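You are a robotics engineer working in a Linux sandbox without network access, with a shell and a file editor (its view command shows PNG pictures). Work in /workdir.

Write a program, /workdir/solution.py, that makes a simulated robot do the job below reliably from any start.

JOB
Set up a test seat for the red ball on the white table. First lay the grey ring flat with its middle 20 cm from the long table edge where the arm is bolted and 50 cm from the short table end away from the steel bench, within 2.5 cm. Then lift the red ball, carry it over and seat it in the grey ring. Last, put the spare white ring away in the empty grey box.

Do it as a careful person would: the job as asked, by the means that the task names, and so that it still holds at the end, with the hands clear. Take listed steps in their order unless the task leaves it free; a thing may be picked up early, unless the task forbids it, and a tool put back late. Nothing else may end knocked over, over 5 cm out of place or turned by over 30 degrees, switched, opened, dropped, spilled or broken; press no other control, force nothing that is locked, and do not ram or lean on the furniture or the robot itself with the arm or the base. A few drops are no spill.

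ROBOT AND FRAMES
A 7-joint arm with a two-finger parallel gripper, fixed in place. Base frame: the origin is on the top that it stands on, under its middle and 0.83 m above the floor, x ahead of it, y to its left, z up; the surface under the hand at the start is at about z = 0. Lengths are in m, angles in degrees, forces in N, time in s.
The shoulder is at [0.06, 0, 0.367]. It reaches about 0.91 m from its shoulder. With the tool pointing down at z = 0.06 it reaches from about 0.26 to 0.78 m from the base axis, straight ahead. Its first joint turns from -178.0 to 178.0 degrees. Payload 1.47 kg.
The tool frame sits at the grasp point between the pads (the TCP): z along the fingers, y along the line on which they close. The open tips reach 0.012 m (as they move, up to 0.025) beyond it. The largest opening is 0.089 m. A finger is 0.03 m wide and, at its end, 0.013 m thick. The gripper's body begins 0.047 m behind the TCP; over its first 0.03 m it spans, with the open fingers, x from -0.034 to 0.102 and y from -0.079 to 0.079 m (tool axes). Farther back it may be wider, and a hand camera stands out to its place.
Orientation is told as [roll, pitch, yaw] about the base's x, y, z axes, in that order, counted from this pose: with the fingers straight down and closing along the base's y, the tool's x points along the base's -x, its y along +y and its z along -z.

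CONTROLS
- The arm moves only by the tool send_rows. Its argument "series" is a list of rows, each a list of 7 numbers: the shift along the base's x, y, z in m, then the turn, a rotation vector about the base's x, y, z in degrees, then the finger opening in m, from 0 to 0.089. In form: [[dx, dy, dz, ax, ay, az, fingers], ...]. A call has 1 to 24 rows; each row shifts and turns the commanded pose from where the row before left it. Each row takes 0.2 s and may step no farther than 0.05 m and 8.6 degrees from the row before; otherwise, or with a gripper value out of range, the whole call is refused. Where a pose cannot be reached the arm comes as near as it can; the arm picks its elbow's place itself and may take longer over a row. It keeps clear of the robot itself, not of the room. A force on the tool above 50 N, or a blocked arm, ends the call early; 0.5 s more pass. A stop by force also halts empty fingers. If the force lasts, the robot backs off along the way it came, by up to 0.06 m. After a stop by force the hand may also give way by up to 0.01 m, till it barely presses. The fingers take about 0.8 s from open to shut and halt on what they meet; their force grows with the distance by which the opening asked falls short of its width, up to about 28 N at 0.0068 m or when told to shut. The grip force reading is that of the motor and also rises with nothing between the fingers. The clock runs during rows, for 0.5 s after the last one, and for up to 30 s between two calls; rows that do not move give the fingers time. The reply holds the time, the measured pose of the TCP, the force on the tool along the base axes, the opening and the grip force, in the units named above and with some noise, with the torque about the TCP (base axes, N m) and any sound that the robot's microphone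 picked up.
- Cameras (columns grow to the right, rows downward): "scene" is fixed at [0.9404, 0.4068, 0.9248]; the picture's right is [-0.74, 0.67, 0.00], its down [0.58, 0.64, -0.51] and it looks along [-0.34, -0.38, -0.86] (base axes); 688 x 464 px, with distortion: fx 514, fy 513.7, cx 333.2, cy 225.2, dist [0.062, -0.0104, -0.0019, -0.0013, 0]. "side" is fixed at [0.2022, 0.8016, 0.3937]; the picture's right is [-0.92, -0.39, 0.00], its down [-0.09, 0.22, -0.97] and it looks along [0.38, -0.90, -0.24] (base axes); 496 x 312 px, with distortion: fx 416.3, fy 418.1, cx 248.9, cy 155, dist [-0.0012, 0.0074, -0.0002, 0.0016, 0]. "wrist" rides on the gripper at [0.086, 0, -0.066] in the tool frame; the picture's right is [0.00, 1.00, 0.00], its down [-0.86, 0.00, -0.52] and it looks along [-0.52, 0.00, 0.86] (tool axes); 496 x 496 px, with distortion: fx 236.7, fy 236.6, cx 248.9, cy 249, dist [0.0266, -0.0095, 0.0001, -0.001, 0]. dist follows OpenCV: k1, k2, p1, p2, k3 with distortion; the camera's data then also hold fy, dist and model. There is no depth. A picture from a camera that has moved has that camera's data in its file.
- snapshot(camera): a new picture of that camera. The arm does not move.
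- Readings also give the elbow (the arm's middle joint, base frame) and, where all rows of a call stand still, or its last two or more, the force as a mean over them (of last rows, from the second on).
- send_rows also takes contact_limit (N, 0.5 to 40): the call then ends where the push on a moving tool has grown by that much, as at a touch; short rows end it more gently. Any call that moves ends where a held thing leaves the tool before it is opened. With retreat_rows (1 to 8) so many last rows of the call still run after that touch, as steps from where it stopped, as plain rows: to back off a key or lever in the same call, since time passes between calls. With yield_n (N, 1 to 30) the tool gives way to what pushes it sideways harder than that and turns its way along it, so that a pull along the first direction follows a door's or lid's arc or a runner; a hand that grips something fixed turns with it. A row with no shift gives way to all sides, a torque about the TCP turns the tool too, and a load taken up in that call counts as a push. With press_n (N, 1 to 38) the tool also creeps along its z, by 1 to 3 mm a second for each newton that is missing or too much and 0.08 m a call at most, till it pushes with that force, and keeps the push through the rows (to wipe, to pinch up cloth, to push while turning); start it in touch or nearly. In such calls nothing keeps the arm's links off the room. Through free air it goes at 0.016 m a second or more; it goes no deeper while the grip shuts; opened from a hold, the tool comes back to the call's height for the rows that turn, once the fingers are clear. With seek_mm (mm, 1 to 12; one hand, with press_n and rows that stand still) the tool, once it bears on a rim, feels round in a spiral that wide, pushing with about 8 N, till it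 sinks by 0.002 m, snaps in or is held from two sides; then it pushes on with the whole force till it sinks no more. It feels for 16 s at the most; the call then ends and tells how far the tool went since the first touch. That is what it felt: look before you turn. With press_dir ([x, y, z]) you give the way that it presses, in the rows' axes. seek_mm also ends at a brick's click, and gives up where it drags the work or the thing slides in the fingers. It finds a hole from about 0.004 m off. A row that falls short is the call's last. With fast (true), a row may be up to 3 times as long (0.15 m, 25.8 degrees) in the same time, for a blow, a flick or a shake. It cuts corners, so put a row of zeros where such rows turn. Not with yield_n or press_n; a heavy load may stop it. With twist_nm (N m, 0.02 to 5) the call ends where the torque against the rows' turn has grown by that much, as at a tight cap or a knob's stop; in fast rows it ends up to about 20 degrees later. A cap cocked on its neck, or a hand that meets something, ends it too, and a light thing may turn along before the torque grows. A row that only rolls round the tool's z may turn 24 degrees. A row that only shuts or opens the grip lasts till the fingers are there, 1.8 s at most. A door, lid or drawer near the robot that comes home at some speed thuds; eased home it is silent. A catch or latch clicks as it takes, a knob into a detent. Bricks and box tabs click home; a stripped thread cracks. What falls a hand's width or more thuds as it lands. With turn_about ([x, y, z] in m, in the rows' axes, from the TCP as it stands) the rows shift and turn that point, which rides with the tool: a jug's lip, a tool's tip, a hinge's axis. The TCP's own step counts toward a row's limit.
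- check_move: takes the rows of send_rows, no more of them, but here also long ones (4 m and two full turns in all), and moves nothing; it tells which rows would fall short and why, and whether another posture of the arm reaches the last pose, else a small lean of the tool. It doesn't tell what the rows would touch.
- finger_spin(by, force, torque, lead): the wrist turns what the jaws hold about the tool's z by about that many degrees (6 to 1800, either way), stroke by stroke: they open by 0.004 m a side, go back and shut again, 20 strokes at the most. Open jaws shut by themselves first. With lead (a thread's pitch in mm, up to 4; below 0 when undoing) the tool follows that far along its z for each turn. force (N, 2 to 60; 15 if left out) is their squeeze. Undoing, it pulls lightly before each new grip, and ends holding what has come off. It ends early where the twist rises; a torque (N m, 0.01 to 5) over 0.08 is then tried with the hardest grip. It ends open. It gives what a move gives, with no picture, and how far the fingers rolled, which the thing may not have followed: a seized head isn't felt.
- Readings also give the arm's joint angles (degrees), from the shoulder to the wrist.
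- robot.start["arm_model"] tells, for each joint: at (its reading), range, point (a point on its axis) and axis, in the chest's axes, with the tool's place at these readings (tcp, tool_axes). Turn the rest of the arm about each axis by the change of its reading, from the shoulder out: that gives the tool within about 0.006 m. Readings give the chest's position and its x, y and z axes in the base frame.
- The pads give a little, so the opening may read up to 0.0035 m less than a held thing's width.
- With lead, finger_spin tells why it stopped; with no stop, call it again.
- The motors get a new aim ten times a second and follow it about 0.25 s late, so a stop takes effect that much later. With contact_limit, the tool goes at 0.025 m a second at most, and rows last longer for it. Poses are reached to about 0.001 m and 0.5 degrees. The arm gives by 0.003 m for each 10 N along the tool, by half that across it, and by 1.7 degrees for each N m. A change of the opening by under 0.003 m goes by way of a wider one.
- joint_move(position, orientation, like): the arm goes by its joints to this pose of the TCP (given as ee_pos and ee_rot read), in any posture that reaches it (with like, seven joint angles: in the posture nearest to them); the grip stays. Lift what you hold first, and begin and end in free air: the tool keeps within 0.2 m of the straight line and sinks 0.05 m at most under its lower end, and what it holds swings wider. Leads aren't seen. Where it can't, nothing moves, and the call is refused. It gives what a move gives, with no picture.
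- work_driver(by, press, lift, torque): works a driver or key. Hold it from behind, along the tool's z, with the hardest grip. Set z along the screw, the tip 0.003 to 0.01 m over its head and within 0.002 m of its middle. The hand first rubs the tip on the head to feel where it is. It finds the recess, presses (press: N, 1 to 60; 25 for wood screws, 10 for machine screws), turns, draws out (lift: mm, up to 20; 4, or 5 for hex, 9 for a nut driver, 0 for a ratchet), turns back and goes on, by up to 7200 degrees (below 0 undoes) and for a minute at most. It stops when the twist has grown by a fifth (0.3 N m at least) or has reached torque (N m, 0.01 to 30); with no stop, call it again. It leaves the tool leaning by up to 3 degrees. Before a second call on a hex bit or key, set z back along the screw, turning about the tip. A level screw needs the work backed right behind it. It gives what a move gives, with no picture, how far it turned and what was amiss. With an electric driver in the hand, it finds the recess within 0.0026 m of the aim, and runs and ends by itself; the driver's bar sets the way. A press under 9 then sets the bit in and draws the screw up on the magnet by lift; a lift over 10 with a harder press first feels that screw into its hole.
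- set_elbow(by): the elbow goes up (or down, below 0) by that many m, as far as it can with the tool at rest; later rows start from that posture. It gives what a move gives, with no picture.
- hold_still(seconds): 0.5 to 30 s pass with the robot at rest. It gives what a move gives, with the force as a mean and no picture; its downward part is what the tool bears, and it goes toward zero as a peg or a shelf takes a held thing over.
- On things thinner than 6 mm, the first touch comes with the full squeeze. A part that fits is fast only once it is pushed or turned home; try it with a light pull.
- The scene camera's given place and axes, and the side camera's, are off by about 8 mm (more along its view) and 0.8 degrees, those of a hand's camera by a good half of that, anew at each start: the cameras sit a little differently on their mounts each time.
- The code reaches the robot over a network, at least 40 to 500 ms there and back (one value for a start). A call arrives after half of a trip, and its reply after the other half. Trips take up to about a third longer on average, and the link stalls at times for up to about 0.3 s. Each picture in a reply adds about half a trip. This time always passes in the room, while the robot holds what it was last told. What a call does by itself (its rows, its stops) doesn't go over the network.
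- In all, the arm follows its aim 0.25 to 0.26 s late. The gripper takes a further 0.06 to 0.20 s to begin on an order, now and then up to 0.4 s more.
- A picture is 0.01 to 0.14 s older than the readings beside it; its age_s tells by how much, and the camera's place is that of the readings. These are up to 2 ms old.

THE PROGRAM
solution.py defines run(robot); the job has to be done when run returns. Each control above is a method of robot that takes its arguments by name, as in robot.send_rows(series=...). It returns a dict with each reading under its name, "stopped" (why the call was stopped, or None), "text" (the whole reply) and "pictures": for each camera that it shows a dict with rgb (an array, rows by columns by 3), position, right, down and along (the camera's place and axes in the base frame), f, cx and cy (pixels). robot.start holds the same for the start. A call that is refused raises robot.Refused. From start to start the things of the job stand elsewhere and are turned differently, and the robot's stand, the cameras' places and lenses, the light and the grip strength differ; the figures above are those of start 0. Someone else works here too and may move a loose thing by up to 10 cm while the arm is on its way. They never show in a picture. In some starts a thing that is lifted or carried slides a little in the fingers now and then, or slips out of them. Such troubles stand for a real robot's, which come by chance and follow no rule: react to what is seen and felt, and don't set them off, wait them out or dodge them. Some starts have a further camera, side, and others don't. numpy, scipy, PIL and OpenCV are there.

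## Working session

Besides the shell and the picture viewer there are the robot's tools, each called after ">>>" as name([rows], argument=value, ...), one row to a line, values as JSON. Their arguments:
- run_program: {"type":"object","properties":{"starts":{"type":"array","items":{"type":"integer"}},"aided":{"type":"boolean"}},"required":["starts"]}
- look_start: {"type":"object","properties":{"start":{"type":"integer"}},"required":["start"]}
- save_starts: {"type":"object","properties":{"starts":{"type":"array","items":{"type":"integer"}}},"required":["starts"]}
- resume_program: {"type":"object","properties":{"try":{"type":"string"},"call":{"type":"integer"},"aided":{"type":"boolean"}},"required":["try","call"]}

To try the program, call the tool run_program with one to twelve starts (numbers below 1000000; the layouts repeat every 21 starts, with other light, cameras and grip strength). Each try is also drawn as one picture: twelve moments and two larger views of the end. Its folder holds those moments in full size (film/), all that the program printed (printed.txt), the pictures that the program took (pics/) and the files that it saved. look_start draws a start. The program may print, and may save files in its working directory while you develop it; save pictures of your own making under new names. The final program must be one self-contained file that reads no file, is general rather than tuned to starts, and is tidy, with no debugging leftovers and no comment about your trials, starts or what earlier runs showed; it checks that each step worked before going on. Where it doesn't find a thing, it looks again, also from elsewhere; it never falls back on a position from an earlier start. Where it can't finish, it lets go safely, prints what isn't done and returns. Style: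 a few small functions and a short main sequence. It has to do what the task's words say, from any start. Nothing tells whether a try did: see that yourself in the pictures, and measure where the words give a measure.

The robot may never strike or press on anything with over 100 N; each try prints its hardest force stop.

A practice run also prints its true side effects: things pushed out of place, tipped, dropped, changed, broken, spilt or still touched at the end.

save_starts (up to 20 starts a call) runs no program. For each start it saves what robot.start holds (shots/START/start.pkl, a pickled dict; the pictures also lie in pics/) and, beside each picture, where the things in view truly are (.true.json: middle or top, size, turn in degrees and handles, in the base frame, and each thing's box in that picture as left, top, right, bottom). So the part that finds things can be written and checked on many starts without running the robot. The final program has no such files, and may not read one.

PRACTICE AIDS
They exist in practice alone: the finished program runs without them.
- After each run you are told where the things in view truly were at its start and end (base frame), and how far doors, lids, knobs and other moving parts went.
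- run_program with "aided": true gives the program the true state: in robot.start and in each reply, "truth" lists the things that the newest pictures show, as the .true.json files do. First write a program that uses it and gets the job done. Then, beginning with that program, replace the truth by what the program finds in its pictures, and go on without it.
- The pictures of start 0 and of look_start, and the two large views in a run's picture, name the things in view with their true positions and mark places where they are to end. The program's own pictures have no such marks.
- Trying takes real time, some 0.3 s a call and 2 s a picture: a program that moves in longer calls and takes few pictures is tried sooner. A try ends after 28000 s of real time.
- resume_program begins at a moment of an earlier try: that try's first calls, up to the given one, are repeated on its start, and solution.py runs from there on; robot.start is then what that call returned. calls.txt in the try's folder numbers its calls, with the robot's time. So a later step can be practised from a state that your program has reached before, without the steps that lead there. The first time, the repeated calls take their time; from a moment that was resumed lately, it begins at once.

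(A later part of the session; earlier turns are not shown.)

>>> run_program(starts=[44,45,46,47,48,49,50,51,52,53,54,55])

```text
start 44: the program ran to its end; ended at 164 s after 85 calls; force stops 0; side effects: none; picture: runs/009_start44/film.png
truly, at the start (base frame, m): ball seat middle [0.355, 0.443, 0.004], turned -144.0 degrees; front strip of the white table top [0.205, 0.248, 0.0], turned -135.0 degrees; test ball middle [0.168, 0.221, 0.019], turned -15.0 degrees; grey ball seat top [0.355, 0.443, 0.005], turned -144.0 degrees; ball seat middle [0.435, 0.455, 0.004], turned 134.0 degrees; spare box top [0.547, 0.587, 0.004], turned -132.0 degrees; test ball middle [0.361, 0.106, 0.023], turned -135.0 degrees; test ball middle [0.318, 0.064, 0.023], turned -135.0 degrees
truly, at the end (base frame, m): ball seat middle [0.412, 0.361, 0.004], turned -152.0 degrees; front strip of the white table top [0.205, 0.248, 0.0], turned -135.0 degrees; test ball middle [0.412, 0.361, 0.024], turned -5.0 degrees; grey ball seat top [0.412, 0.361, 0.005], turned -152.0 degrees; ball seat middle [0.54, 0.581, 0.008], turned 133.0 degrees; spare box top [0.547, 0.587, 0.004], turned -132.0 degrees; test ball middle [0.361, 0.106, 0.023], turned -135.0 degrees; test ball middle [0.318, 0.064, 0.023], turned -135.0 degrees; hose fitting middle [0.495, 0.198, 0.016], turned -112.0 degrees; test ball middle [0.276, 0.021, 0.023], turned -135.0 degrees; ball tray middle [0.339, 0.042, 0.005], turned -135.0 degrees; hose fitting middle [0.537, 0.241, 0.016], turned -135.0 degrees; hose fitting middle [0.523, 0.17, 0.016], turned -66.0 degrees; parts box middle [0.559, 0.177, 0.03], turned -136.0 degrees; hose fitting middle [0.566, 0.212, 0.016],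 turned -89.0 degrees; hose fitting middle [0.552, 0.142, 0.016], turned -20.0 degrees
All three steps are done and checked.

start 45: the program ran to its end; ended at 216 s after 105 calls; force stops 0; side effects: none; picture: runs/009_start45/film.png
truly, at the start (base frame, m): ball seat middle [0.375, -0.394, 0.004], turned 71.0 degrees; front strip of the white table top [0.177, -0.205, 0.0], turned 135.0 degrees; test ball middle [0.137, -0.27, 0.019], turned -67.0 degrees; grey ball seat top [0.375, -0.394, 0.005], turned 71.0 degrees; ball seat middle [0.096, -0.199, 0.004], turned 43.0 degrees; spare box top [0.486, -0.66, 0.004], turned -43.0 degrees
truly, at the end (base frame, m): ball seat middle [0.293, -0.412, 0.004], turned 72.0 degrees; front strip of the white table top [0.177, -0.205, 0.0], turned 135.0 degrees; test ball middle [0.293, -0.412, 0.024], turned -53.0 degrees; grey ball seat top [0.293, -0.412, 0.005], turned 72.0 degrees; ball seat middle [0.496, -0.68, 0.008], turned 66.0 degrees; spare box top [0.487, -0.66, 0.004], turned -43.0 degrees; test ball middle [0.035, -0.361, 0.023], turned 135.0 degrees; hose fitting middle [0.127, -0.495, 0.016], turned 158.0 degrees; hose fitting middle [0.17, -0.537, 0.016], turned 135.0 degrees; test ball middle [-0.007, -0.318, 0.023], turned 135.0 degrees; hose fitting middle [0.099, -0.523, 0.016], turned -156.0 degrees; hose fitting middle [0.141, -0.566, 0.016], turned -179.0 degrees; parts box middle [0.106, -0.559, 0.03], turned 134.0 degrees; test ball middle [-0.049, -0.276, 0.023], turned 135.0 degrees; ball tray middle [-0.028, -0.339, 0.005], turned 135.0 degrees; hose fitting middle [0.071, -0.552, 0.016], turned -110.0 degrees
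Looking again, because the fingers did not close on the grey ring.
All three steps are done and checked.

start 46: the program ran to its end; ended at 302 s after 138 calls; force stops 0; side effects: none; picture: runs/009_start46/film.png
truly, at the start (base frame, m): ball seat middle [0.332, 0.376, 0.004], turned 157.0 degrees; front strip of the white table top [0.24, 0.212, 0.0], turned -135.0 degrees; test ball middle [0.25, 0.087, 0.019], turned 66.0 degrees; grey ball seat top [0.332, 0.376, 0.005], turned 157.0 degrees; ball seat middle [0.153, 0.259, 0.004], turned -30.0 degrees; spare box top [0.66, 0.55, 0.004], turned 136.0 degrees; hose fitting middle [0.53, 0.163, 0.016], turned -112.0 degrees; hose fitting middle [0.573, 0.205, 0.016], turned -135.0 degrees; hose fitting middle [0.559, 0.134, 0.016], turned -66.0 degrees; hose fitting middle [0.601, 0.177, 0.016], turned -89.0 degrees; parts box middle [0.594, 0.142, 0.03], turned -136.0 degrees; test ball middle [0.396, 0.071, 0.023], turned -135.0 degrees; slot nut middle [0.65, 0.283, 0.008], turned -112.0 degrees; hose fitting middle [0.587, 0.106, 0.016], turned -20.0 degrees; hose fitting middle [0.629, 0.149, 0.016], turned -43.0 degrees; slot nut middle [0.679, 0.255, 0.008], turned -66.0 degrees
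truly, at the end (base frame, m): ball seat middle [0.45, 0.326, 0.004], turned 144.0 degrees; front strip of the white table top [0.24, 0.212, 0.0], turned -135.0 degrees; test ball middle [0.45, 0.326, 0.024], turned 82.0 degrees; grey ball seat top [0.45, 0.326, 0.005], turned 144.0 degrees; ball seat middle [0.623, 0.514, 0.008], turned -63.0 degrees; spare box top [0.659, 0.55, 0.004], turned 136.0 degrees; test ball middle [0.396, 0.071, 0.023], turned -135.0 degrees; test ball middle [0.354, 0.028, 0.023], turned -135.0 degrees; hose fitting middle [0.53, 0.163, 0.016], turned -112.0 degrees; test ball middle [0.311, -0.014, 0.023], turned -135.0 degrees; ball tray middle [0.375, 0.007, 0.005], turned -135.0 degrees; hose fitting middle [0.573, 0.205, 0.016], turned -135.0 degrees; hose fitting middle [0.559, 0.134, 0.016], turned -66.0 degrees; parts box middle [0.594, 0.142, 0.03], turned -136.0 degrees; hose fitting middle [0.601, 0.177, 0.016], turned -89.0 degrees; hose fitting middle [0.587, 0.106, 0.016], turned -20.0 degrees
Looking again, because the grey box keeps moving.
All three steps are done and checked.

start 47: the program ran to its end; ended at 169 s after 86 calls; force stops 0; side effects: none; picture: runs/009_start47/film.png
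truly, at the start (base frame, m): ball seat middle [0.334, 0.289, 0.004], turned 143.0 degrees; front strip of the white table top [0.24, 0.212, 0.0], turned -135.0 degrees; test ball middle [0.226, 0.277, 0.019], turned 171.0 degrees; grey ball seat top [0.334, 0.289, 0.005], turned 143.0 degrees; ball seat middle [0.467, 0.253, 0.004], turned 149.0 degrees; spare box top [0.632, 0.501, 0.004], turned -126.0 degrees; test ball middle [0.396, 0.071, 0.023], turned -135.0 degrees; hose fitting middle [0.53, 0.163, 0.016], turned -112.0 degrees; test ball middle [0.354, 0.028, 0.023], turned -135.0 degrees; hose fitting middle [0.559, 0.134, 0.016], turned -66.0 degrees; parts box middle [0.594, 0.142, 0.03], turned -136.0 degrees; hose fitting middle [0.587, 0.106, 0.016], turned -20.0 degrees; hose fitting middle [0.573, 0.205, 0.016], turned -135.0 degrees; ball tray middle [0.375, 0.007, 0.005], turned -135.0 degrees; hose fitting middle [0.601, 0.177, 0.016], turned -89.0 degrees; hose fitting middle [0.615, 0.078, 0.016], turned 26.0 degrees
truly, at the end (base frame, m): ball seat middle [0.453, 0.324, 0.004], turned 178.0 degrees; front strip of the white table top [0.24, 0.212, 0.0], turned -135.0 degrees; test ball middle [0.453, 0.324, 0.024], turned -178.0 degrees; grey ball seat top [0.453, 0.324, 0.005], turned 178.0 degrees; ball seat middle [0.627, 0.493, 0.008], turned 85.0 degrees; spare box top [0.632, 0.501, 0.004], turned -126.0 degrees; test ball middle [0.396, 0.071, 0.023], turned -135.0 degrees; test ball middle [0.354, 0.028, 0.023], turned -135.0 degrees; hose fitting middle [0.53, 0.163, 0.016], turned -112.0 degrees; test ball middle [0.311, -0.014, 0.023], turned -135.0 degrees; ball tray middle [0.375, 0.007, 0.005], turned -135.0 degrees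; hose fitting middle [0.573, 0.205, 0.016], turned -135.0 degrees; hose fitting middle [0.559, 0.134, 0.016], turned -66.0 degrees; parts box middle [0.594, 0.142, 0.03], turned -136.0 degrees; hose fitting middle [0.601, 0.177, 0.016], turned -89.0 degrees; hose fitting middle [0.587, 0.106, 0.016], turned -20.0 degrees
All three steps are done and checked.

start 48: the program ran to its end; ended at 172 s after 87 calls; force stops 0; side effects: none; picture: runs/009_start48/film.png
truly, at the start (base frame, m): ball seat middle [0.561, 0.609, 0.004], turned -94.0 degrees; front strip of the white table top [0.205, 0.177, 0.0], turned -135.0 degrees; test ball middle [0.206, 0.326, 0.019], turned 137.0 degrees; grey ball seat top [0.561, 0.609, 0.005], turned -94.0 degrees; ball seat middle [0.356, 0.143, 0.004], turned 177.0 degrees; spare box top [0.727, 0.488, 0.004], turned 119.0 degrees
truly, at the end (base frame, m): ball seat middle [0.411, 0.293, 0.004], turned -95.0 degrees; front strip of the white table top [0.205, 0.177, 0.0], turned -135.0 degrees; test ball middle [0.411, 0.293, 0.024], turned 110.0 degrees; grey ball seat top [0.411, 0.293, 0.005], turned -95.0 degrees; ball seat middle [0.694, 0.471, 0.008], turned 171.0 degrees; spare box top [0.727, 0.488, 0.004], turned 119.0 degrees; test ball middle [0.361, 0.035, 0.023], turned -135.0 degrees; hose fitting middle [0.495, 0.127, 0.016], turned -112.0 degrees; hose fitting middle [0.537, 0.17, 0.016], turned -135.0 degrees; test ball middle [0.318, -0.007, 0.023], turned -135.0 degrees; hose fitting middle [0.523, 0.099, 0.016], turned -66.0 degrees; hose fitting middle [0.566, 0.142, 0.016], turned -89.0 degrees; parts box middle [0.559, 0.106, 0.03], turned -136.0 degrees; test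 ball middle [0.276, -0.049, 0.023], turned -135.0 degrees; ball tray middle [0.339, -0.028, 0.005], turned -135.0 degrees; hose fitting middle [0.552, 0.071, 0.016], turned -20.0 degrees
All three steps are done and checked.

start 49: the program ran to its end; ended at 209 s after 88 calls; force stops 0; side effects: none; picture: runs/009_start49/film.png
truly, at the start (base frame, m): ball seat middle [0.707, 0.062, 0.004], turned 63.0 degrees; front strip of the white table top [0.22, -0.02, 0.0], turned 180.0 degrees; test ball middle [0.358, 0.068, 0.019], turned -169.0 degrees; grey ball seat top [0.707, 0.062, 0.005], turned 63.0 degrees; ball seat middle [0.269, 0.018, 0.004], turned 150.0 degrees; spare box top [0.879, -0.178, 0.004], turned 164.0 degrees; hose fitting middle [0.39, -0.26, 0.016], turned -157.0 degrees; hose fitting middle [0.45, -0.26, 0.016], turned 180.0 degrees; test ball middle [0.23, -0.23, 0.023], turned 180.0 degrees
truly, at the end (base frame, m): ball seat middle [0.448, -0.089, 0.004], turned 44.0 degrees; front strip of the white table top [0.22, -0.02, 0.0], turned 180.0 degrees; test ball middle [0.448, -0.089, 0.024], turned 165.0 degrees; grey ball seat top [0.448, -0.089, 0.005], turned 44.0 degrees; ball seat middle [0.875, -0.188, 0.008], turned -147.0 degrees; spare box top [0.879, -0.178, 0.004], turned 164.0 degrees; hose fitting middle [0.39, -0.26, 0.016], turned -157.0 degrees; hose fitting middle [0.45, -0.26, 0.016], turned 180.0 degrees; test ball middle [0.23, -0.23, 0.023], turned 180.0 degrees; hose fitting middle [0.39, -0.3, 0.016], turned -111.0 degrees; hose fitting middle [0.45, -0.3, 0.016], turned -134.0 degrees; parts box middle [0.42, -0.32, 0.03], turned 179.0 degrees; test ball middle [0.17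, -0.23, 0.023], turned 180.0 degrees; slot nut middle [0.56, -0.26, 0.008], turned -157.0 degrees; hose fitting middle [0.39, -0.34, 0.016], turned -65.0 degrees; hose fitting middle [0.45, -0.34, 0.016], turned -88.0 degrees
All three steps are done and checked.

start 50: the program ran to its end; ended at 183 s after 87 calls; force stops 0; side effects: none; picture: runs/009_start50/film.png
truly, at the start (base frame, m): ball seat middle [0.531, -0.46, 0.004], turned 123.0 degrees; front strip of the white table top [0.212, -0.17, 0.0], turned 135.0 degrees; test ball middle [0.137, -0.181, 0.019], turned -115.0 degrees; grey ball seat top [0.531, -0.46, 0.005], turned 123.0 degrees; ball seat middle [0.204, -0.04, 0.004], turned -90.0 degrees; spare box top [0.524, -0.702, 0.004], turned 12.0 degrees; test ball middle [0.071, -0.325, 0.023], turned 135.0 degrees; hose fitting middle [0.163, -0.46, 0.016], turned 158.0 degrees
truly, at the end (base frame, m): ball seat middle [0.328, -0.379, 0.004], turned 112.0 degrees; front strip of the white table top [0.212, -0.17, 0.0], turned 135.0 degrees; test ball middle [0.328, -0.379, 0.024], turned -104.0 degrees; grey ball seat top [0.328, -0.379, 0.005], turned 112.0 degrees; ball seat middle [0.539, -0.686, 0.008], turned -130.0 degrees; spare box top [0.524, -0.702, 0.004], turned 12.0 degrees; test ball middle [0.071, -0.325, 0.023], turned 135.0 degrees; hose fitting middle [0.163, -0.46, 0.016], turned 158.0 degrees; hose fitting middle [0.205, -0.502, 0.016], turned 135.0 degrees; test ball middle [0.028, -0.283, 0.023], turned 135.0 degrees; hose fitting middle [0.134, -0.488, 0.016], turned -156.0 degrees; hose fitting middle [0.177, -0.53, 0.016], turned -179.0 degrees; parts box middle [0.141,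 -0.523, 0.03], turned 134.0 degrees; test ball middle [-0.014, -0.24, 0.023], turned 135.0 degrees; ball tray middle [0.007, -0.304, 0.005], turned 135.0 degrees; hose fitting middle [0.106, -0.516, 0.016], turned -110.0 degrees
All three steps are done and checked.

start 51: the program ran to its end; ended at 228 s after 113 calls; force stops 0; side effects: none; picture: runs/009_start51/film.png
truly, at the start (base frame, m): ball seat middle [0.26, -0.429, 0.004], turned -14.0 degrees; front strip of the white table top [0.212, -0.24, 0.0], turned 135.0 degrees; test ball middle [0.239, -0.181, 0.019], turned 156.0 degrees; grey ball seat top [0.26, -0.429, 0.005], turned -14.0 degrees; ball seat middle [0.221, -0.092, 0.004], turned -23.0 degrees; spare box top [0.52, -0.731, 0.004], turned 161.0 degrees; hose fitting middle [0.163, -0.53, 0.016], turned 158.0 degrees; hose fitting middle [0.205, -0.573, 0.016], turned 135.0 degrees; hose fitting middle [0.134, -0.559, 0.016], turned -156.0 degrees; hose fitting middle [0.177, -0.601, 0.016], turned -179.0 degrees; parts box middle [0.141, -0.594, 0.03], turned 134.0 degrees; test ball middle [0.071, -0.396, 0.023], turned 135.0 degrees; hose fitting middle [0.106, -0.587, 0.016], turned -110.0 degrees; hose fitting middle [0.148, -0.629, 0.016], turned -133.0 degrees; slot nut middle [0.283, -0.651, 0.008], turned 158.0 degrees; slot nut middle [0.255, -0.679, 0.008], turned -156.0 degrees
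truly, at the end (base frame, m): ball seat middle [0.325, -0.45, 0.004], turned 8.0 degrees; front strip of the white table top [0.212, -0.24, 0.0], turned 135.0 degrees; test ball middle [0.325, -0.45, 0.024], turned 142.0 degrees; grey ball seat top [0.325, -0.45, 0.005], turned 8.0 degrees; ball seat middle [0.538, -0.726, 0.008], turned -43.0 degrees; spare box top [0.52, -0.731, 0.004], turned 161.0 degrees; test ball middle [0.071, -0.396, 0.023], turned 135.0 degrees; test ball middle [0.028, -0.354, 0.023], turned 135.0 degrees; hose fitting middle [0.163, -0.53, 0.016], turned 158.0 degrees; test ball middle [-0.014, -0.311, 0.023], turned 135.0 degrees; ball tray middle [0.007, -0.375, 0.005], turned 135.0 degrees; hose fitting middle [0.205, -0.573, 0.016], turned 135.0 degrees; hose fitting middle [0.134, -0.559, 0.016], turned -156.0 degrees; parts box middle [0.141, -0.594, 0.03], turned 134.0 degrees; hose fitting middle [0.177, -0.601, 0.016], turned -179.0 degrees; hose fitting middle [0.106, -0.587, 0.016], turned -110.0 degrees
Looking again, because there is no clear way for the hand with the white ring.
All three steps are done and checked.

start 52: the program ran to its end; ended at 258 s after 120 calls; force stops 0; side effects: none; picture: runs/009_start52/film.png
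truly, at the start (base frame, m): ball seat middle [0.649, -0.498, 0.004], turned 119.0 degrees; front strip of the white table top [0.212, -0.17, 0.0], turned 135.0 degrees; test ball middle [0.242, -0.12, 0.019], turned 174.0 degrees; grey ball seat top [0.649, -0.498, 0.005], turned 119.0 degrees; ball seat middle [0.231, -0.367, 0.004], turned 63.0 degrees; spare box top [0.57, -0.642, 0.004], turned -21.0 degrees; hose fitting middle [0.163, -0.46, 0.016], turned 158.0 degrees; test ball middle [0.071, -0.325, 0.023], turned 135.0 degrees; hose fitting middle [0.205, -0.502, 0.016], turned 135.0 degrees; hose fitting middle [0.134, -0.488, 0.016], turned -156.0 degrees; test ball middle [0.028, -0.283, 0.023], turned 135.0 degrees; hose fitting middle [0.177, -0.53, 0.016], turned -179.0 degrees; parts box middle [0.141, -0.523, 0.03], turned 134.0 degrees; slot nut middle [0.283, -0.58, 0.008], turned 158.0 degrees; hose fitting middle [0.106, -0.516, 0.016], turned -110.0 degrees; ball tray middle [0.007, -0.304, 0.005], turned 135.0 degrees
truly, at the end (base frame, m): ball seat middle [0.323, -0.379, 0.004], turned 110.0 degrees; front strip of the white table top [0.212, -0.17, 0.0], turned 135.0 degrees; test ball middle [0.323, -0.379, 0.024], turned 153.0 degrees; grey ball seat top [0.323, -0.379, 0.005], turned 110.0 degrees; ball seat middle [0.579, -0.635, 0.008], turned 37.0 degrees; spare box top [0.57, -0.642, 0.004], turned -21.0 degrees; test ball middle [0.071, -0.325, 0.023], turned 135.0 degrees; hose fitting middle [0.163, -0.46, 0.016], turned 158.0 degrees; hose fitting middle [0.205, -0.502, 0.016], turned 135.0 degrees; test ball middle [0.028, -0.283, 0.023], turned 135.0 degrees; hose fitting middle [0.134, -0.488, 0.016], turned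 -156.0 degrees; hose fitting middle [0.177, -0.53, 0.016], turned -179.0 degrees; parts box middle [0.141, -0.523, 0.03], turned 134.0 degrees; test ball middle [-0.014, -0.24, 0.023], turned 135.0 degrees; ball tray middle [0.007, -0.304, 0.005], turned 135.0 degrees; hose fitting middle [0.106, -0.516, 0.016], turned -110.0 degrees
Looking again, because the fingers did not close on the grey ring.
Looking again, because the white ring slipped out of the fingers.
All three steps are done and checked.

start 53: the program ran to its end; ended at 164 s after 86 calls; force stops 0; side effects: none; picture: runs/009_start53/film.png
truly, at the start (base frame, m): ball seat middle [0.381, -0.435, 0.004], turned -39.0 degrees; front strip of the white table top [0.212, -0.17, 0.0], turned 135.0 degrees; test ball middle [0.253, -0.164, 0.019], turned 79.0 degrees; grey ball seat top [0.381, -0.435, 0.005], turned -39.0 degrees; ball seat middle [0.484, -0.385, 0.004], turned 80.0 degrees; spare box top [0.537, -0.681, 0.004], turned -93.0 degrees
truly, at the end (base frame, m): ball seat middle [0.328, -0.376, 0.004], turned -40.0 degrees; front strip of the white table top [0.212, -0.17, 0.0], turned 135.0 degrees; test ball middle [0.328, -0.376, 0.024], turned 64.0 degrees; grey ball seat top [0.328, -0.376, 0.005], turned -40.0 degrees; ball seat middle [0.531, -0.684, 0.008], turned 46.0 degrees; spare box top [0.537, -0.681, 0.004], turned -93.0 degrees; test ball middle [0.071, -0.325, 0.023], turned 135.0 degrees; hose fitting middle [0.163, -0.46, 0.016], turned 158.0 degrees; hose fitting middle [0.205, -0.502, 0.016], turned 135.0 degrees; test ball middle [0.028, -0.283, 0.023], turned 135.0 degrees; hose fitting middle [0.134, -0.488, 0.016], turned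 -156.0 degrees; hose fitting middle [0.177, -0.53, 0.016], turned -179.0 degrees; parts box middle [0.141, -0.523, 0.03], turned 134.0 degrees; test ball middle [-0.014, -0.24, 0.023], turned 135.0 degrees; ball tray middle [0.007, -0.304, 0.005], turned 135.0 degrees; hose fitting middle [0.106, -0.516, 0.016], turned -110.0 degrees
All three steps are done and checked.

start 54: the program ran to its end; ended at 211 s after 102 calls; force stops 0; side effects: none; picture: runs/009_start54/film.png
truly, at the start (base frame, m): ball seat middle [0.735, 0.117, 0.004], turned 18.0 degrees; front strip of the white table top [0.27, 0.03, 0.0], turned 180.0 degrees; test ball middle [0.452, 0.054, 0.019], turned -79.0 degrees; grey ball seat top [0.735, 0.117, 0.005], turned 18.0 degrees; ball seat middle [0.293, 0.127, 0.004], turned -104.0 degrees; spare box top [0.883, -0.045, 0.004], turned -78.0 degrees; hose fitting middle [0.44, -0.21, 0.016], turned -157.0 degrees; hose fitting middle [0.5, -0.21, 0.016], turned 180.0 degrees; hose fitting middle [0.44, -0.25, 0.016], turned -111.0 degrees; hose fitting middle [0.5, -0.25, 0.016], turned -134.0 degrees; parts box middle [0.47, -0.27, 0.03], turned 179.0 degrees; test ball middle [0.28, -0.18, 0.023], turned 180.0 degrees; hose fitting middle [0.44, -0.29, 0.016], turned -65.0 degrees; hose fitting middle [0.5, -0.29, 0.016], turned -88.0 degrees; slot nut middle [0.61, -0.21, 0.008], turned -157.0 degrees; hose fitting middle [0.44, -0.33, 0.016], turned -19.0 degrees
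truly, at the end (base frame, m): ball seat middle [0.5, -0.037, 0.004], turned 4.0 degrees; front strip of the white table top [0.27, 0.03, 0.0], turned 180.0 degrees; test ball middle [0.5, -0.037, 0.024], turned -90.0 degrees; grey ball seat top [0.5, -0.037, 0.005], turned 4.0 degrees; ball seat middle [0.861, -0.064, 0.008], turned -151.0 degrees; spare box top [0.883, -0.045, 0.004], turned -78.0 degrees; test ball middle [0.28, -0.18, 0.023], turned 180.0 degrees; hose fitting middle [0.44, -0.21, 0.016], turned -157.0 degrees; hose fitting middle [0.5, -0.21, 0.016], turned 180.0 degrees; test ball middle [0.22, -0.18, 0.023], turned 180.0 degrees; hose fitting middle [0.44, -0.25, 0.016], turned -111.0 degrees; hose fitting middle [0.5, -0.25, 0.016], turned -134.0 degrees; parts box middle [0.47, -0.27, 0.03], turned 179.0 degrees; ball tray middle [0.22, -0.21, 0.005], turned 180.0 degrees; test ball middle [0.16, -0.18, 0.023], turned 180.0 degrees; hose fitting middle [0.44, -0.29, 0.016], turned -65.0 degrees
Looking again, because the fingers did not close on the white ring.
All three steps are done and checked.

start 55: the program ran to its end; ended at 200 s after 106 calls; force stops 0; side effects: none; picture: runs/009_start55/film.png
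truly, at the start (base frame, m): ball seat middle [0.308, -0.357, 0.004], turned 41.0 degrees; front strip of the white table top [0.212, -0.24, 0.0], turned 135.0 degrees; test ball middle [0.192, -0.153, 0.019], turned -19.0 degrees; grey ball seat top [0.308, -0.357, 0.005], turned 41.0 degrees; ball seat middle [0.287, -0.269, 0.004], turned 70.0 degrees; spare box top [0.561, -0.624, 0.004], turned 105.0 degrees; test ball middle [0.071, -0.396, 0.023], turned 135.0 degrees; hose fitting middle [0.163, -0.53, 0.016], turned 158.0 degrees; hose fitting middle [0.205, -0.573, 0.016], turned 135.0 degrees; test ball middle [0.028, -0.354, 0.023], turned 135.0 degrees; hose fitting middle [0.134, -0.559, 0.016], turned -156.0 degrees; hose fitting middle [0.177, -0.601, 0.016], turned -179.0 degrees
truly, at the end (base frame, m): ball seat middle [0.326, -0.448, 0.004], turned 49.0 degrees; front strip of the white table top [0.212, -0.24, 0.0], turned 135.0 degrees; test ball middle [0.326, -0.448, 0.024], turned -28.0 degrees; grey ball seat top [0.326, -0.448, 0.005], turned 49.0 degrees; ball seat middle [0.581, -0.644, 0.008], turned 56.0 degrees; spare box top [0.561, -0.624, 0.004], turned 105.0 degrees; test ball middle [0.071, -0.396, 0.023], turned 135.0 degrees; test ball middle [0.028, -0.354, 0.023], turned 135.0 degrees; hose fitting middle [0.163, -0.53, 0.016], turned 158.0 degrees; test ball middle [-0.014, -0.311, 0.023], turned 135.0 degrees; ball tray middle [0.007, -0.375, 0.005], turned 135.0 degrees; hose fitting middle [0.205, -0.573, 0.016], turned 135.0 degrees; hose fitting middle [0.134, -0.559, 0.016], turned -156.0 degrees; parts box middle [0.141, -0.594, 0.03], turned 134.0 degrees; hose fitting middle [0.177, -0.601, 0.016], turned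 -179.0 degrees; hose fitting middle [0.106, -0.587, 0.016], turned -110.0 degrees
Looking again, because the white ring slipped out of the fingers.
All three steps are done and checked.
```

```bash
cd /workdir; for i in 45 52 54 55; do echo "== $i"; grep -v -E "^(FIND_RINGS|GRIP 0.089)" runs/009_start$i/log.txt | grep -B9 -A4 "PRINT Looking" | cut -c1-210; done
```

```text
== 45
GRIP 0.062 w0.0621 f0.0 cpu 0.0
CHOOSE_POSE grey ring [  0.3769  -0.3921   0.025  -51.0564   0.    ] stretch 0.439 room 0.087 cpu 0.6
MOVE t53.8 [  0.377  -0.392   0.115 -51.056   0.   ] err [-1.1 -0.1 -0.9  0.3  0. ] {'speed': 0.22} None F[0.5, 0.1, 0.4] w0.0621 J[-50  26  -1 121   1  33  -1] [] cpu 0.0
RECHECK grey ring True [ 0.3765 -0.3926  0.004 ] cpu 0.2
MOVE t56.8 [  0.377  -0.392   0.07  -51.056   0.   ] err [-0.1 -0.1  0.7 -0.2  0. ] {'contact_limit': 4} None F[0.5, -1.2, 0.3] w0.0621 J[-51  32   0 120   0  27   0] [] cpu 0.0
RECHECK grey ring True [ 0.3771 -0.3928  0.004 ] cpu 0.2
MOVE t59.8 [  0.377  -0.393   0.025 -51.056   0.   ] err [ 0.4  0.7  0.4 -0.2  0. ] {'contact_limit': 4} None F[-0.3, 0.5, 0.2] w0.0621 J[-51  40   0 118   0  22   0] [] cpu 0.0
GRIP 0.0 w0.0003 f22.7 cpu 0.0
GRIP 0.062 w0.0623 f0.0 cpu 0.0
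PRINT Looking again, because the fingers did not close on the grey ring.
MOVE t65.7 [  0.377  -0.392   0.115 -50.8     0.   ] err [ 1.3 -1.8  0.7  0.   0.1] {'speed': 0.1} None F[-1.3, -0.9, -0.5] w0.0623 J[-51  26   0 120   0  33   0] [] cpu 0.0
MOVE t70.2 [  0.505  -0.57    0.319 -45.029  31.   ] err [ 0.6  1.  -0.3 -0.3  0. ] {} None F[0.1, -0.1, -0.8] w0.0886 J[-55  31   3  89   5  30 -11] [] cpu 0.0
MOVE t76.3 [  0.245  -0.309   0.329 -45.029  20.   ] err [ 0.  -0.5 -0.4  0.1  0.3] {} None F[0.0, 0.6, -0.5] w0.0886 J[-63 -36   1 155  10  42 -23] [] cpu 0.0
REVIEW {'grey box': array([  0.4912,  -0.6589,   0.06  , 137.    ]), 'white ring': array([ 0.0977, -0.1982,  0.004 ]), 'red ball': array([ 0.1391, -0.2686,  0.019 ]), 'grey ring': array([ 0.2966, -0.3918,  0.00
== 52
GRIP 0.062 w0.0622 f0.0 cpu 0.0
CHOOSE_POSE grey ring [  0.6478  -0.4992   0.0287 -70.2784  20.    ] stretch 0.639 room 0.018 cpu 0.2
MOVE t52.9 [  0.637  -0.468   0.119 -70.278  20.   ] err [-0.1 -1.5 -0.5  0.2  0. ] {'speed': 0.22} None F[0.6, 0.4, 0.1] w0.0622 J[-31  60 -10  67  -5  38  39] [] cpu 0.0
RECHECK grey ring True [ 0.6472 -0.4975  0.004 ] cpu 0.3
MOVE t56.2 [  0.642  -0.484   0.074 -70.278  20.   ] err [-1.  -1.   0.2 -0.3 -0.2] {'contact_limit': 4} None F[1.1, 0.3, 0.3] w0.0622 J[-32  69  -9  58  -4  37  39] [] cpu 0.0
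RECHECK grey ring False [ 0.6472 -0.4975  0.004 ] cpu 0.2
MOVE t59.4 [  0.648  -0.499   0.029 -70.278  20.   ] err [ 0.9  0.6  0.7  0.2 -0.3] {'contact_limit': 4} None F[-0.4, 0.3, -0.2] w0.0622 J[-34  81  -9  42  -4  41  38] [] cpu 0.0
GRIP 0.0 w0.0001 f16.5 cpu 0.0
GRIP 0.062 w0.0617 f0.0 cpu 0.0
PRINT Looking again, because the fingers did not close on the grey ring.
MOVE t65.1 [  0.638  -0.469   0.115 -70.1    19.7  ] err [ 1.2  0.4 -0.8  0.1  0.2] {'speed': 0.1} None F[0.1, -0.1, -0.4] w0.0617 J[-30  60 -10  66  -4  37  39] [] cpu 0.0
MOVE t69.2 [  0.538  -0.537   0.319 -45.041  31.   ] err [-0.6 -1.6  1.3 -0.2 -0. ] {} None F[0.1, -0.4, 0.2] w0.0885 J[-53  30   5  90  -2  30  -3] [] cpu 0.0
MOVE t76.0 [  0.278  -0.276   0.329 -45.041  20.   ] err [-1.1  1.  -0.3 -0.1  0.2] {} None F[0.0, 0.4, 0.5] w0.0885 J[-57 -39   4 157   8  42 -14] [] cpu 0.0
REVIEW {'grey box': array([  0.5685,  -0.6443,   0.06  , 159.    ]), 'white ring': array([ 0.2294, -0.3673,  0.004 ]), 'red ball': array([ 0.2401, -0.1209,  0.019 ]), 'grey ring': array([ 0.5695, -0.4435,  0.00
--
MOVE t174.0 [ 0.229 -0.367  0.115 24.758  0.   ] err [-0.1 -0.9 -0.3 -0.2 -0.1] {'speed': 0.22} None F[0.2, -0.7, -0.5] w0.0622 J[ -39   14  -24  142   14   25 -100] [] cpu 0.0
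RECHECK white ring True [ 0.23   -0.3669  0.004 ] cpu 0.2
MOVE t177.1 [ 0.229 -0.367  0.07  24.758  0.   ] err [-0.   0.1  0.4 -0.3 -0.1] {'contact_limit': 4} None F[-0.1, 1.0, -0.4] w0.0622 J[ -44   22  -18  141   21   19 -106] [] cpu 0.0
RECHECK white ring True [ 0.2297 -0.367   0.004 ] cpu 0.2
MOVE t180.3 [ 0.23  -0.367  0.025 24.758  0.   ] err [ 0.8 -0.3  0.4  0.3 -0.1] {'contact_limit': 4} None F[0.3, -0.7, 0.1] w0.0622 J[ -50   31  -10  139   27   12 -110] [] cpu 0.0
GRIP 0.0 w0.0416 f21.3 cpu 0.0
MOVE t184.7 [ 0.23  -0.367  0.115 24.758  0.   ] err [ 0.   0.  -1.2  0.3 -0.1] {'speed': 0.1} None F[-0.4, -0.3, -0.4] w0.0416 J[ -40   14  -24  142   13   25 -100] [] cpu 0.0
CHOOSE_POSE white ring [  0.5693  -0.6185   0.051  -50.5296  25.    ] stretch 0.640 room 0.017 cpu 3.4
MOVE t194.5 [  0.531  -0.572   0.181 -50.53   25.   ] err [-82.3  55.5 -19.1  20.7  -6.9] {'speed': 0.12} stopped in row 8: the held thing left the tool; th F[0.4, 1.0, -1.7] w0.0 J[-36  38 -21  99  38  33 -51]
PRINT Looking again, because the white ring slipped out of the fingers.
MOVE t198.6 [  0.538  -0.537   0.319 -45.041  31.   ] err [-0.1  0.3  1.4 -0.   0.2] {} None F[0.4, 0.1, 0.0] w0.0888 J[-24  33 -30  89  31  33 -23] [] cpu 0.0
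UNWIND t200.2 J[-47  30  -2  90   5  29  -8] err [ 0.2 -0.3  0.3  0.2  0. ] cpu 0.0
MOVE t207.0 [  0.278  -0.276   0.329 -45.041  20.   ] err [ 0.2  0.3 -0.1 -0.4  0.1] {} None F[-0.1, 0.2, 0.5] w0.0888 J[-49 -39  -4 157   0  42  -7] [] cpu 0.0
REVIEW {'grey box': array([  0.5682,  -0.6442,   0.06  , 159.    ]), 'grey ring': array([ 0.322 , -0.3791,  0.004 ]), 'red ball': array([ 0.3208, -0.3793,  0.024 ]), 'white ring': array([ 0.3902, -0.4761,  0.00
== 54
GRIP 0.062 w0.0621 f0.0 cpu 0.0
CHOOSE_POSE white ring [ 0.2931  0.1276  0.0262 28.6984 -5.    ] stretch 0.229 room 0.103 cpu 0.3
MOVE t133.7 [ 0.3    0.131  0.116 28.698 -5.   ] err [ 1.3  1.2 -0.4  0.1 -0.1] {'speed': 0.22} None F[0.0, 0.0, -0.2] w0.0621 J[ 17  -4  12 164   2  25  -2] [] cpu 0.0
RECHECK white ring True [0.2946 0.1275 0.004 ] cpu 0.3
MOVE t136.7 [ 0.297  0.13   0.071 28.698 -5.   ] err [ 0.8 -1.6  1.3  0.1 -0.1] {'contact_limit': 4} None F[-0.3, -0.9, -0.6] w0.0621 J[ 16   7  10 164  -6  14   4] [] cpu 0.0
RECHECK white ring True [0.2945 0.1273 0.004 ] cpu 0.2
MOVE t139.6 [ 0.294  0.127  0.026 28.698 -5.   ] err [-1.   0.7  0.6  0.1 -0.1] {'contact_limit': 4} None F[-0.1, -0.4, 0.4] w0.0621 J[ 24  20   1 162 -14   3  10] [] cpu 0.0
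GRIP 0.0 w0.0 f17.0 cpu 0.0
GRIP 0.062 w0.0623 f0.1 cpu 0.0
PRINT Looking again, because the fingers did not close on the white ring.
MOVE t144.8 [ 0.3    0.131  0.115 28.791 -5.1  ] err [ 0.2  0.5 -1.6 -0.1  0.1] {'speed': 0.1} None F[-0.2, -0.8, 0.4] w0.0623 J[ 15  -4  14 164   3  24  -2] [] cpu 0.0
MOVE t150.9 [ 0.76   0.002  0.319  0.056 31.   ] err [ 0.  -0.8  0.1 -0.3 -0.1] {} None F[0.2, -0.4, 0.5] w0.0888 J[ 2 26 -2 96  1 27  0] [] cpu 0.0
MOVE t156.9 [ 0.392  0.002  0.329  0.056 20.   ] err [-0.5 -1.3  1.6  0.   0.5] {} None F[0.1, 0.5, 0.5] w0.0888 J[  2 -45  -2 160  -2  44   2] [] cpu 0.0
REVIEW {'grey box': array([  0.8864,  -0.0467,   0.06  , 103.    ]), 'grey ring': array([ 0.5   , -0.0372,  0.004 ]), 'red ball': array([ 0.5013, -0.0359,  0.024 ]), 'white ring': array([0.2005, 0.1062, 0.004 ]
== 55
GRIP 0.062 w0.0623 f0.0 cpu 0.0
CHOOSE_POSE white ring [  0.2868  -0.2667   0.025  -49.6255   0.    ] stretch 0.290 room 0.080 cpu 0.3
MOVE t128.1 [  0.287  -0.267   0.115 -49.625   0.   ] err [-0.5 -0.5  1.3  0.   0.2] {'speed': 0.22} None F[0.5, 0.8, 0.4] w0.0623 J[-52   5   2 154  -1  21   0] [] cpu 0.0
RECHECK white ring True [ 0.2863 -0.2672  0.004 ] cpu 0.2
MOVE t130.9 [  0.287  -0.267   0.07  -49.625   0.   ] err [-0.5  0.9 -0.8  0.   0. ] {'contact_limit': 4} None F[0.3, 1.0, 0.0] w0.0623 J[-54  15   4 153  -3  12   2] [] cpu 0.0
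RECHECK white ring True [ 0.2859 -0.2669  0.004 ] cpu 0.2
MOVE t133.5 [  0.286  -0.267   0.025 -49.625   0.   ] err [ 0.1 -0.9 -1.6  0.  -0.3] {'contact_limit': 4} None F[0.3, -1.0, -0.3] w0.0623 J[-51  26   0 150  -5   4   4] [] cpu 0.0
GRIP 0.0 w0.0421 f27.6 cpu 0.0
MOVE t137.4 [  0.286  -0.267   0.115 -49.625   0.   ] err [  0.3   0.8 -15.8  -0.1   0. ] {'speed': 0.1} stopped in row 8: the held thing left the tool; th F[0.3, 0.5, -0.6] w0.0 J[-53   9   3 154  -2  18   2] 
PRINT Looking again, because the white ring slipped out of the fingers.
MOVE t138.6 [  0.286  -0.266   0.115 -49.7     0.   ] err [ 0.4  0.2 -0.4  0.   0. ] {'speed': 0.1} None F[-0.6, -0.6, 0.4] w0.0 J[-53   5   3 154  -1  21   1] [] cpu 0.0
MOVE t144.2 [  0.505  -0.57    0.319 -45.033  31.   ] err [ 0.1 -0.6 -0.7 -0.  -0.4] {} None F[-0.3, 0.5, -1.3] w0.0889 J[-55  31   3  88   5  31 -12] [] cpu 0.0
MOVE t150.6 [  0.244  -0.31    0.329 -45.033  20.   ] err [ 1.3  1.8  0.5 -0.   0.3] {} None F[0.4, -0.4, -0.1] w0.0889 J[-63 -36   1 155  10  42 -23] [] cpu 0.0
REVIEW {'grey box': array([  0.5592,  -0.6234,   0.06  , 105.    ]), 'grey ring': array([ 0.3249, -0.4449,  0.004 ]), 'red ball': array([ 0.3252, -0.4449,  0.024 ]), 'white ring': array([ 0.2877, -0.2675,  0.00
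```

```bash
cd /workdir; for i in 46 51 49; do echo "== $i"; grep -E "^(CHOOSE|RECHECK grey box|PRINT|REVIEW)" runs/009_start$i/log.txt | cut -c1-240; done; grep -h "CHOOSE_POSE white" runs/009_start*/log.txt | awk '$5>0.45 || $4~/\[0.[4-9]/' | cut -c1-120
```

```text
== 46
REVIEW {'grey ring': array([0.3334, 0.3767, 0.004 ]), 'grey box': array([  0.6613,   0.5516,   0.06  , 136.    ]), 'white ring': array([0.1534, 0.2596, 0.004 ]), 'red ball': array([0.2506, 0.088 , 0.019 ])} cpu 4.1
CHOOSE_POSE grey ring [ 0.3334  0.3767  0.025  54.033   0.    ] stretch 0.401 room 0.164 cpu 0.2
CHOOSE_POSE grey ring [ 0.3844  0.4383  0.025  53.4923  0.    ] stretch 0.479 room 0.083 cpu 0.3
CHOOSE_POSE grey ring [ 0.4504  0.3245  0.025  39.7288  0.    ] stretch 0.442 room 0.046 cpu 0.4
REVIEW {'grey box': array([  0.6617,   0.551 ,   0.06  , 136.    ]), 'white ring': array([0.1533, 0.2599, 0.004 ]), 'red ball': array([0.2503, 0.0882, 0.019 ]), 'grey ring': array([0.4494, 0.3269, 0.004 ])} cpu 2.8
CHOOSE_POSE red ball [  0.2525   0.0892   0.0326  24.8569 -10.    ] stretch 0.196 room 0.021 cpu 0.3
CHOOSE_POSE red ball [ 0.4494  0.3269  0.0378 40.0183  0.    ] stretch 0.440 room 0.053 cpu 0.3
REVIEW {'grey box': array([  0.661 ,   0.5513,   0.06  , 136.    ]), 'white ring': array([0.1535, 0.2598, 0.004 ]), 'grey ring': array([0.4509, 0.3274, 0.004 ]), 'red ball': array([0.4498, 0.3258, 0.024 ])} cpu 3.2
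CHOOSE_POSE white ring [  0.153    0.2586   0.028   70.2123 -15.    ] stretch 0.277 room 0.024 cpu 0.2
CHOOSE_POSE white ring [ 0.6235  0.5137  0.0322 42.3531 15.    ] stretch 0.636 room 0.006 cpu 4.7
RECHECK grey box True [  0.6475   0.5373   0.06   134.    ] cpu 1.1
CHOOSE_POSE white ring [ 0.5974  0.4892  0.0341 42.3127  5.    ] stretch 0.636 room 0.008 cpu 5.1
RECHECK grey box True [  0.6623   0.5513   0.06   135.    ] cpu 1.1
CHOOSE_POSE white ring [ 0.6243  0.5142  0.0322 42.3385 15.    ] stretch 0.637 room 0.007 cpu 3.9
RECHECK grey box True [  0.6472   0.5366   0.06   134.    ] cpu 1.1
CHOOSE_POSE white ring [ 0.5971  0.4886  0.0341 42.2913  5.    ] stretch 0.636 room 0.008 cpu 5.2
RECHECK grey box True [  0.6623   0.552    0.06   136.    ] cpu 1.2
CHOOSE_POSE white ring [ 0.6248  0.5143  0.0322 42.3204 15.    ] stretch 0.637 room 0.006 cpu 5.0
RECHECK grey box True [  0.6472   0.5369   0.06   134.    ] cpu 1.1
CHOOSE_POSE white ring [ 0.5971  0.4888  0.0341 42.3065  5.    ] stretch 0.636 room 0.008 cpu 5.7
RECHECK grey box True [  0.6617   0.5505   0.06   135.    ] cpu 1.4
CHOOSE_POSE white ring [ 0.6237  0.5134  0.0322 42.3256 15.    ] stretch 0.636 room 0.007 cpu 4.9
RECHECK grey box True [  0.6479   0.5375   0.06   134.    ] cpu 1.1
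CHOOSE_POSE white ring [ 0.5977  0.4894  0.0341 42.3102  5.    ] stretch 0.637 room 0.008 cpu 6.8
RECHECK grey box True [  0.6617   0.551    0.06   136.    ] cpu 1.5
PRINT Looking again, because the grey box keeps moving.
CHOOSE_POSE white ring [  0.5346   0.423    0.0278  41.7105 -10.    ] stretch 0.609 room 0.013 cpu 0.4
REVIEW {'grey box': array([  0.6613,   0.5511,   0.06  , 136.    ]), 'grey ring': array([0.4509, 0.3274, 0.004 ]), 'red ball': array([0.4501, 0.326 , 0.024 ]), 'white ring': array([0.537 , 0.4244, 0.004 ])} cpu 3.9
CHOOSE_POSE white ring [ 0.537   0.4244  0.025  41.6602  0.    ] stretch 0.570 room 0.024 cpu 0.7
CHOOSE_POSE white ring [ 0.6225  0.5115  0.0323 42.2786 15.    ] stretch 0.634 room 0.007 cpu 4.5
RECHECK grey box True [  0.6622   0.552    0.06   136.    ] cpu 1.3
REVIEW {'grey box': array([  0.6607,   0.552 ,   0.06  , 136.    ]), 'grey ring': array([0.4509, 0.3274, 0.004 ]), 'red ball': array([0.4498, 0.326 , 0.024 ]), 'white ring': array([0.6237, 0.5145, 0.004 ])} cpu 3.6
PRINT All three steps are done and checked.
== 51
REVIEW {'grey box': array([  0.519 ,  -0.7322,   0.06  , 161.    ]), 'white ring': array([ 0.2197, -0.0912,  0.004 ]), 'grey ring': array([ 0.2585, -0.4285,  0.004 ]), 'red ball': array([ 0.2379, -0.1805,  0.019 ])} cpu 3.4
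CHOOSE_POSE grey ring [  0.2585  -0.4285   0.025  -80.1374   0.    ] stretch 0.407 room 0.025 cpu 0.8
CHOOSE_POSE grey ring [  0.3247  -0.4485   0.025  -59.4522   0.    ] stretch 0.455 room 0.045 cpu 0.3
REVIEW {'grey box': array([  0.5192,  -0.7322,   0.06  , 161.    ]), 'white ring': array([ 0.22  , -0.0913,  0.004 ]), 'red ball': array([ 0.2382, -0.1806,  0.019 ]), 'grey ring': array([ 0.325 , -0.4474,  0.004 ])} cpu 2.9
CHOOSE_POSE red ball [  0.239   -0.1814   0.0316 -45.3898  -5.    ] stretch 0.217 room 0.039 cpu 0.2
CHOOSE_POSE red ball [  0.325   -0.4474   0.0366 -59.3593   0.    ] stretch 0.452 room 0.047 cpu 0.4
REVIEW {'grey box': array([  0.5188,  -0.7319,   0.06  , 161.    ]), 'white ring': array([ 0.2202, -0.0913,  0.004 ]), 'grey ring': array([ 0.3247, -0.4477,  0.004 ]), 'red ball': array([ 0.3242, -0.449 ,  0.024 ])} cpu 3.1
CHOOSE_POSE white ring [  0.2187  -0.0905   0.0287 -29.6808 -20.    ] stretch 0.212 room 0.048 cpu 0.2
CHOOSE_POSE white ring None  cpu 2.8
PRINT Looking again, because there is no clear way for the hand with the white ring.
CHOOSE_POSE white ring [  0.2766  -0.2161   0.0287 -44.9462 -20.    ] stretch 0.329 room 0.118 cpu 0.1
REVIEW {'grey box': array([  0.5192,  -0.7319,   0.06  , 161.    ]), 'grey ring': array([ 0.3247, -0.4477,  0.004 ]), 'red ball': array([ 0.324 , -0.4492,  0.024 ]), 'white ring': array([ 0.2788, -0.2189,  0.004 ])} cpu 3.2
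CHOOSE_POSE white ring [  0.2788  -0.2189   0.025  -45.02     0.    ] stretch 0.252 room 0.104 cpu 0.3
CHOOSE_POSE white ring [  0.5215  -0.6923   0.0581 -56.3141  40.    ] stretch 0.638 room 0.008 cpu 3.0
RECHECK grey box True [  0.5184  -0.7329   0.06   161.    ] cpu 1.7
REVIEW {'grey box': array([  0.5191,  -0.7321,   0.06  , 161.    ]), 'grey ring': array([ 0.3247, -0.4477,  0.004 ]), 'red ball': array([ 0.3241, -0.4491,  0.024 ]), 'white ring': array([ 0.5369, -0.727 ,  0.004 ])} cpu 3.4
PRINT All three steps are done and checked.
== 49
REVIEW {'grey ring': array([0.7053, 0.0622, 0.004 ]), 'grey box': array([  0.8794,  -0.1769,   0.06  , 165.    ]), 'white ring': array([0.2674, 0.0184, 0.004 ]), 'red ball': array([0.3563, 0.0684, 0.019 ])} cpu 3.9
CHOOSE_POSE grey ring [0.7053 0.0622 0.025  5.5091 0.    ] stretch 0.580 room 0.123 cpu 0.3
CHOOSE_POSE grey ring [  0.4472  -0.089    0.025  -12.9522   0.    ] stretch 0.335 room 0.029 cpu 0.5
REVIEW {'grey box': array([  0.8794,  -0.1769,   0.06  , 165.    ]), 'white ring': array([0.2675, 0.0183, 0.004 ]), 'red ball': array([0.3562, 0.0686, 0.019 ]), 'grey ring': array([ 0.4472, -0.0877,  0.004 ])} cpu 2.8
CHOOSE_POSE red ball [ 0.3562  0.0686  0.0304 13.0375  0.    ] stretch 0.245 room 0.061 cpu 0.2
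CHOOSE_POSE red ball [  0.4472  -0.0877   0.0354 -12.7567   0.    ] stretch 0.332 room 0.031 cpu 0.3
REVIEW {'grey box': array([  0.8791,  -0.1769,   0.06  , 165.    ]), 'white ring': array([0.2675, 0.0181, 0.004 ]), 'grey ring': array([ 0.4466, -0.0888,  0.004 ]), 'red ball': array([ 0.447 , -0.0875,  0.024 ])} cpu 3.4
CHOOSE_POSE white ring [  0.2662   0.018    0.028    4.9971 -15.    ] stretch 0.213 room 0.095 cpu 0.2
CHOOSE_POSE white ring [  0.8468  -0.1895   0.0481 -13.5383  30.    ] stretch 0.636 room 0.014 cpu 3.5
RECHECK grey box True [  0.878   -0.1779   0.06   164.    ] cpu 1.5
REVIEW {'grey box': array([  0.8796,  -0.176 ,   0.06  , 165.    ]), 'grey ring': array([ 0.4466, -0.0888,  0.004 ]), 'red ball': array([ 0.4466, -0.0875,  0.024 ]), 'white ring': array([ 0.8744, -0.1885,  0.004 ])} cpu 3.0
PRINT All three steps are done and checked.
CHOOSE_POSE white ring [ 0.5363  0.5782  0.0327 50.5216 10.    ] stretch 0.640 room 0.019 cpu 6.4
CHOOSE_POSE white ring [  0.49    -0.6663   0.0296 -57.164   25.    ] stretch 0.637 room 0.017 cpu 6.2
CHOOSE_POSE white ring [ 0.6235  0.5137  0.0322 42.3531 15.    ] stretch 0.636 room 0.006 cpu 4.7
CHOOSE_POSE white ring [ 0.5974  0.4892  0.0341 42.3127  5.    ] stretch 0.636 room 0.008 cpu 5.1
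CHOOSE_POSE white ring [ 0.6243  0.5142  0.0322 42.3385 15.    ] stretch 0.637 room 0.007 cpu 3.9
CHOOSE_POSE white ring [ 0.5971  0.4886  0.0341 42.2913  5.    ] stretch 0.636 room 0.008 cpu 5.2
CHOOSE_POSE white ring [ 0.6248  0.5143  0.0322 42.3204 15.    ] stretch 0.637 room 0.006 cpu 5.0
CHOOSE_POSE white ring [ 0.5971  0.4888  0.0341 42.3065  5.    ] stretch 0.636 room 0.008 cpu 5.7
CHOOSE_POSE white ring [ 0.6237  0.5134  0.0322 42.3256 15.    ] stretch 0.636 room 0.007 cpu 4.9
CHOOSE_POSE white ring [ 0.5977  0.4894  0.0341 42.3102  5.    ] stretch 0.637 room 0.008 cpu 6.8
CHOOSE_POSE white ring [  0.5346   0.423    0.0278  41.7105 -10.    ] stretch 0.609 room 0.013 cpu 0.4
CHOOSE_POSE white ring [ 0.537   0.4244  0.025  41.6602  0.    ] stretch 0.570 room 0.024 cpu 0.7
CHOOSE_POSE white ring [ 0.6225  0.5115  0.0323 42.2786 15.    ] stretch 0.634 room 0.007 cpu 4.5
CHOOSE_POSE white ring [  0.4686   0.2529   0.025  106.7568   0.    ] stretch 0.416 room 0.023 cpu 1.0
CHOOSE_POSE white ring [ 0.6262  0.4925  0.0327 41.0183 10.    ] stretch 0.641 room 0.017 cpu 7.9
CHOOSE_POSE white ring [ 0.6876  0.4661  0.0517 36.6038 20.    ] stretch 0.635 room 0.016 cpu 4.5
CHOOSE_POSE white ring [  0.8468  -0.1895   0.0481 -13.5383  30.    ] stretch 0.636 room 0.014 cpu 3.5
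CHOOSE_POSE white ring [  0.5179  -0.657    0.0486 -55.1231  25.    ] stretch 0.640 room 0.013 cpu 4.0
CHOOSE_POSE white ring None  cpu 2.8
CHOOSE_POSE white ring [  0.5215  -0.6923   0.0581 -56.3141  40.    ] stretch 0.638 room 0.008 cpu 3.0
CHOOSE_POSE white ring [  0.5693  -0.6185   0.051  -50.5296  25.    ] stretch 0.640 room 0.017 cpu 3.4
CHOOSE_POSE white ring [  0.5697  -0.6187   0.051  -50.5158  25.    ] stretch 0.641 room 0.017 cpu 4.5
CHOOSE_POSE white ring [  0.4848  -0.3836   0.025  -42.0872   0.    ] stretch 0.505 room 0.092 cpu 0.3
CHOOSE_POSE white ring [  0.5218  -0.6718   0.0502 -55.4915  30.    ] stretch 0.642 room 0.011 cpu 3.8
CHOOSE_POSE white ring [ 0.8422 -0.0618  0.0402 -4.5203 20.    ] stretch 0.640 room 0.010 cpu 3.9
CHOOSE_POSE white ring [  0.5674  -0.6319   0.0402 -51.2368  30.    ] stretch 0.639 room 0.019 cpu 4.9
```

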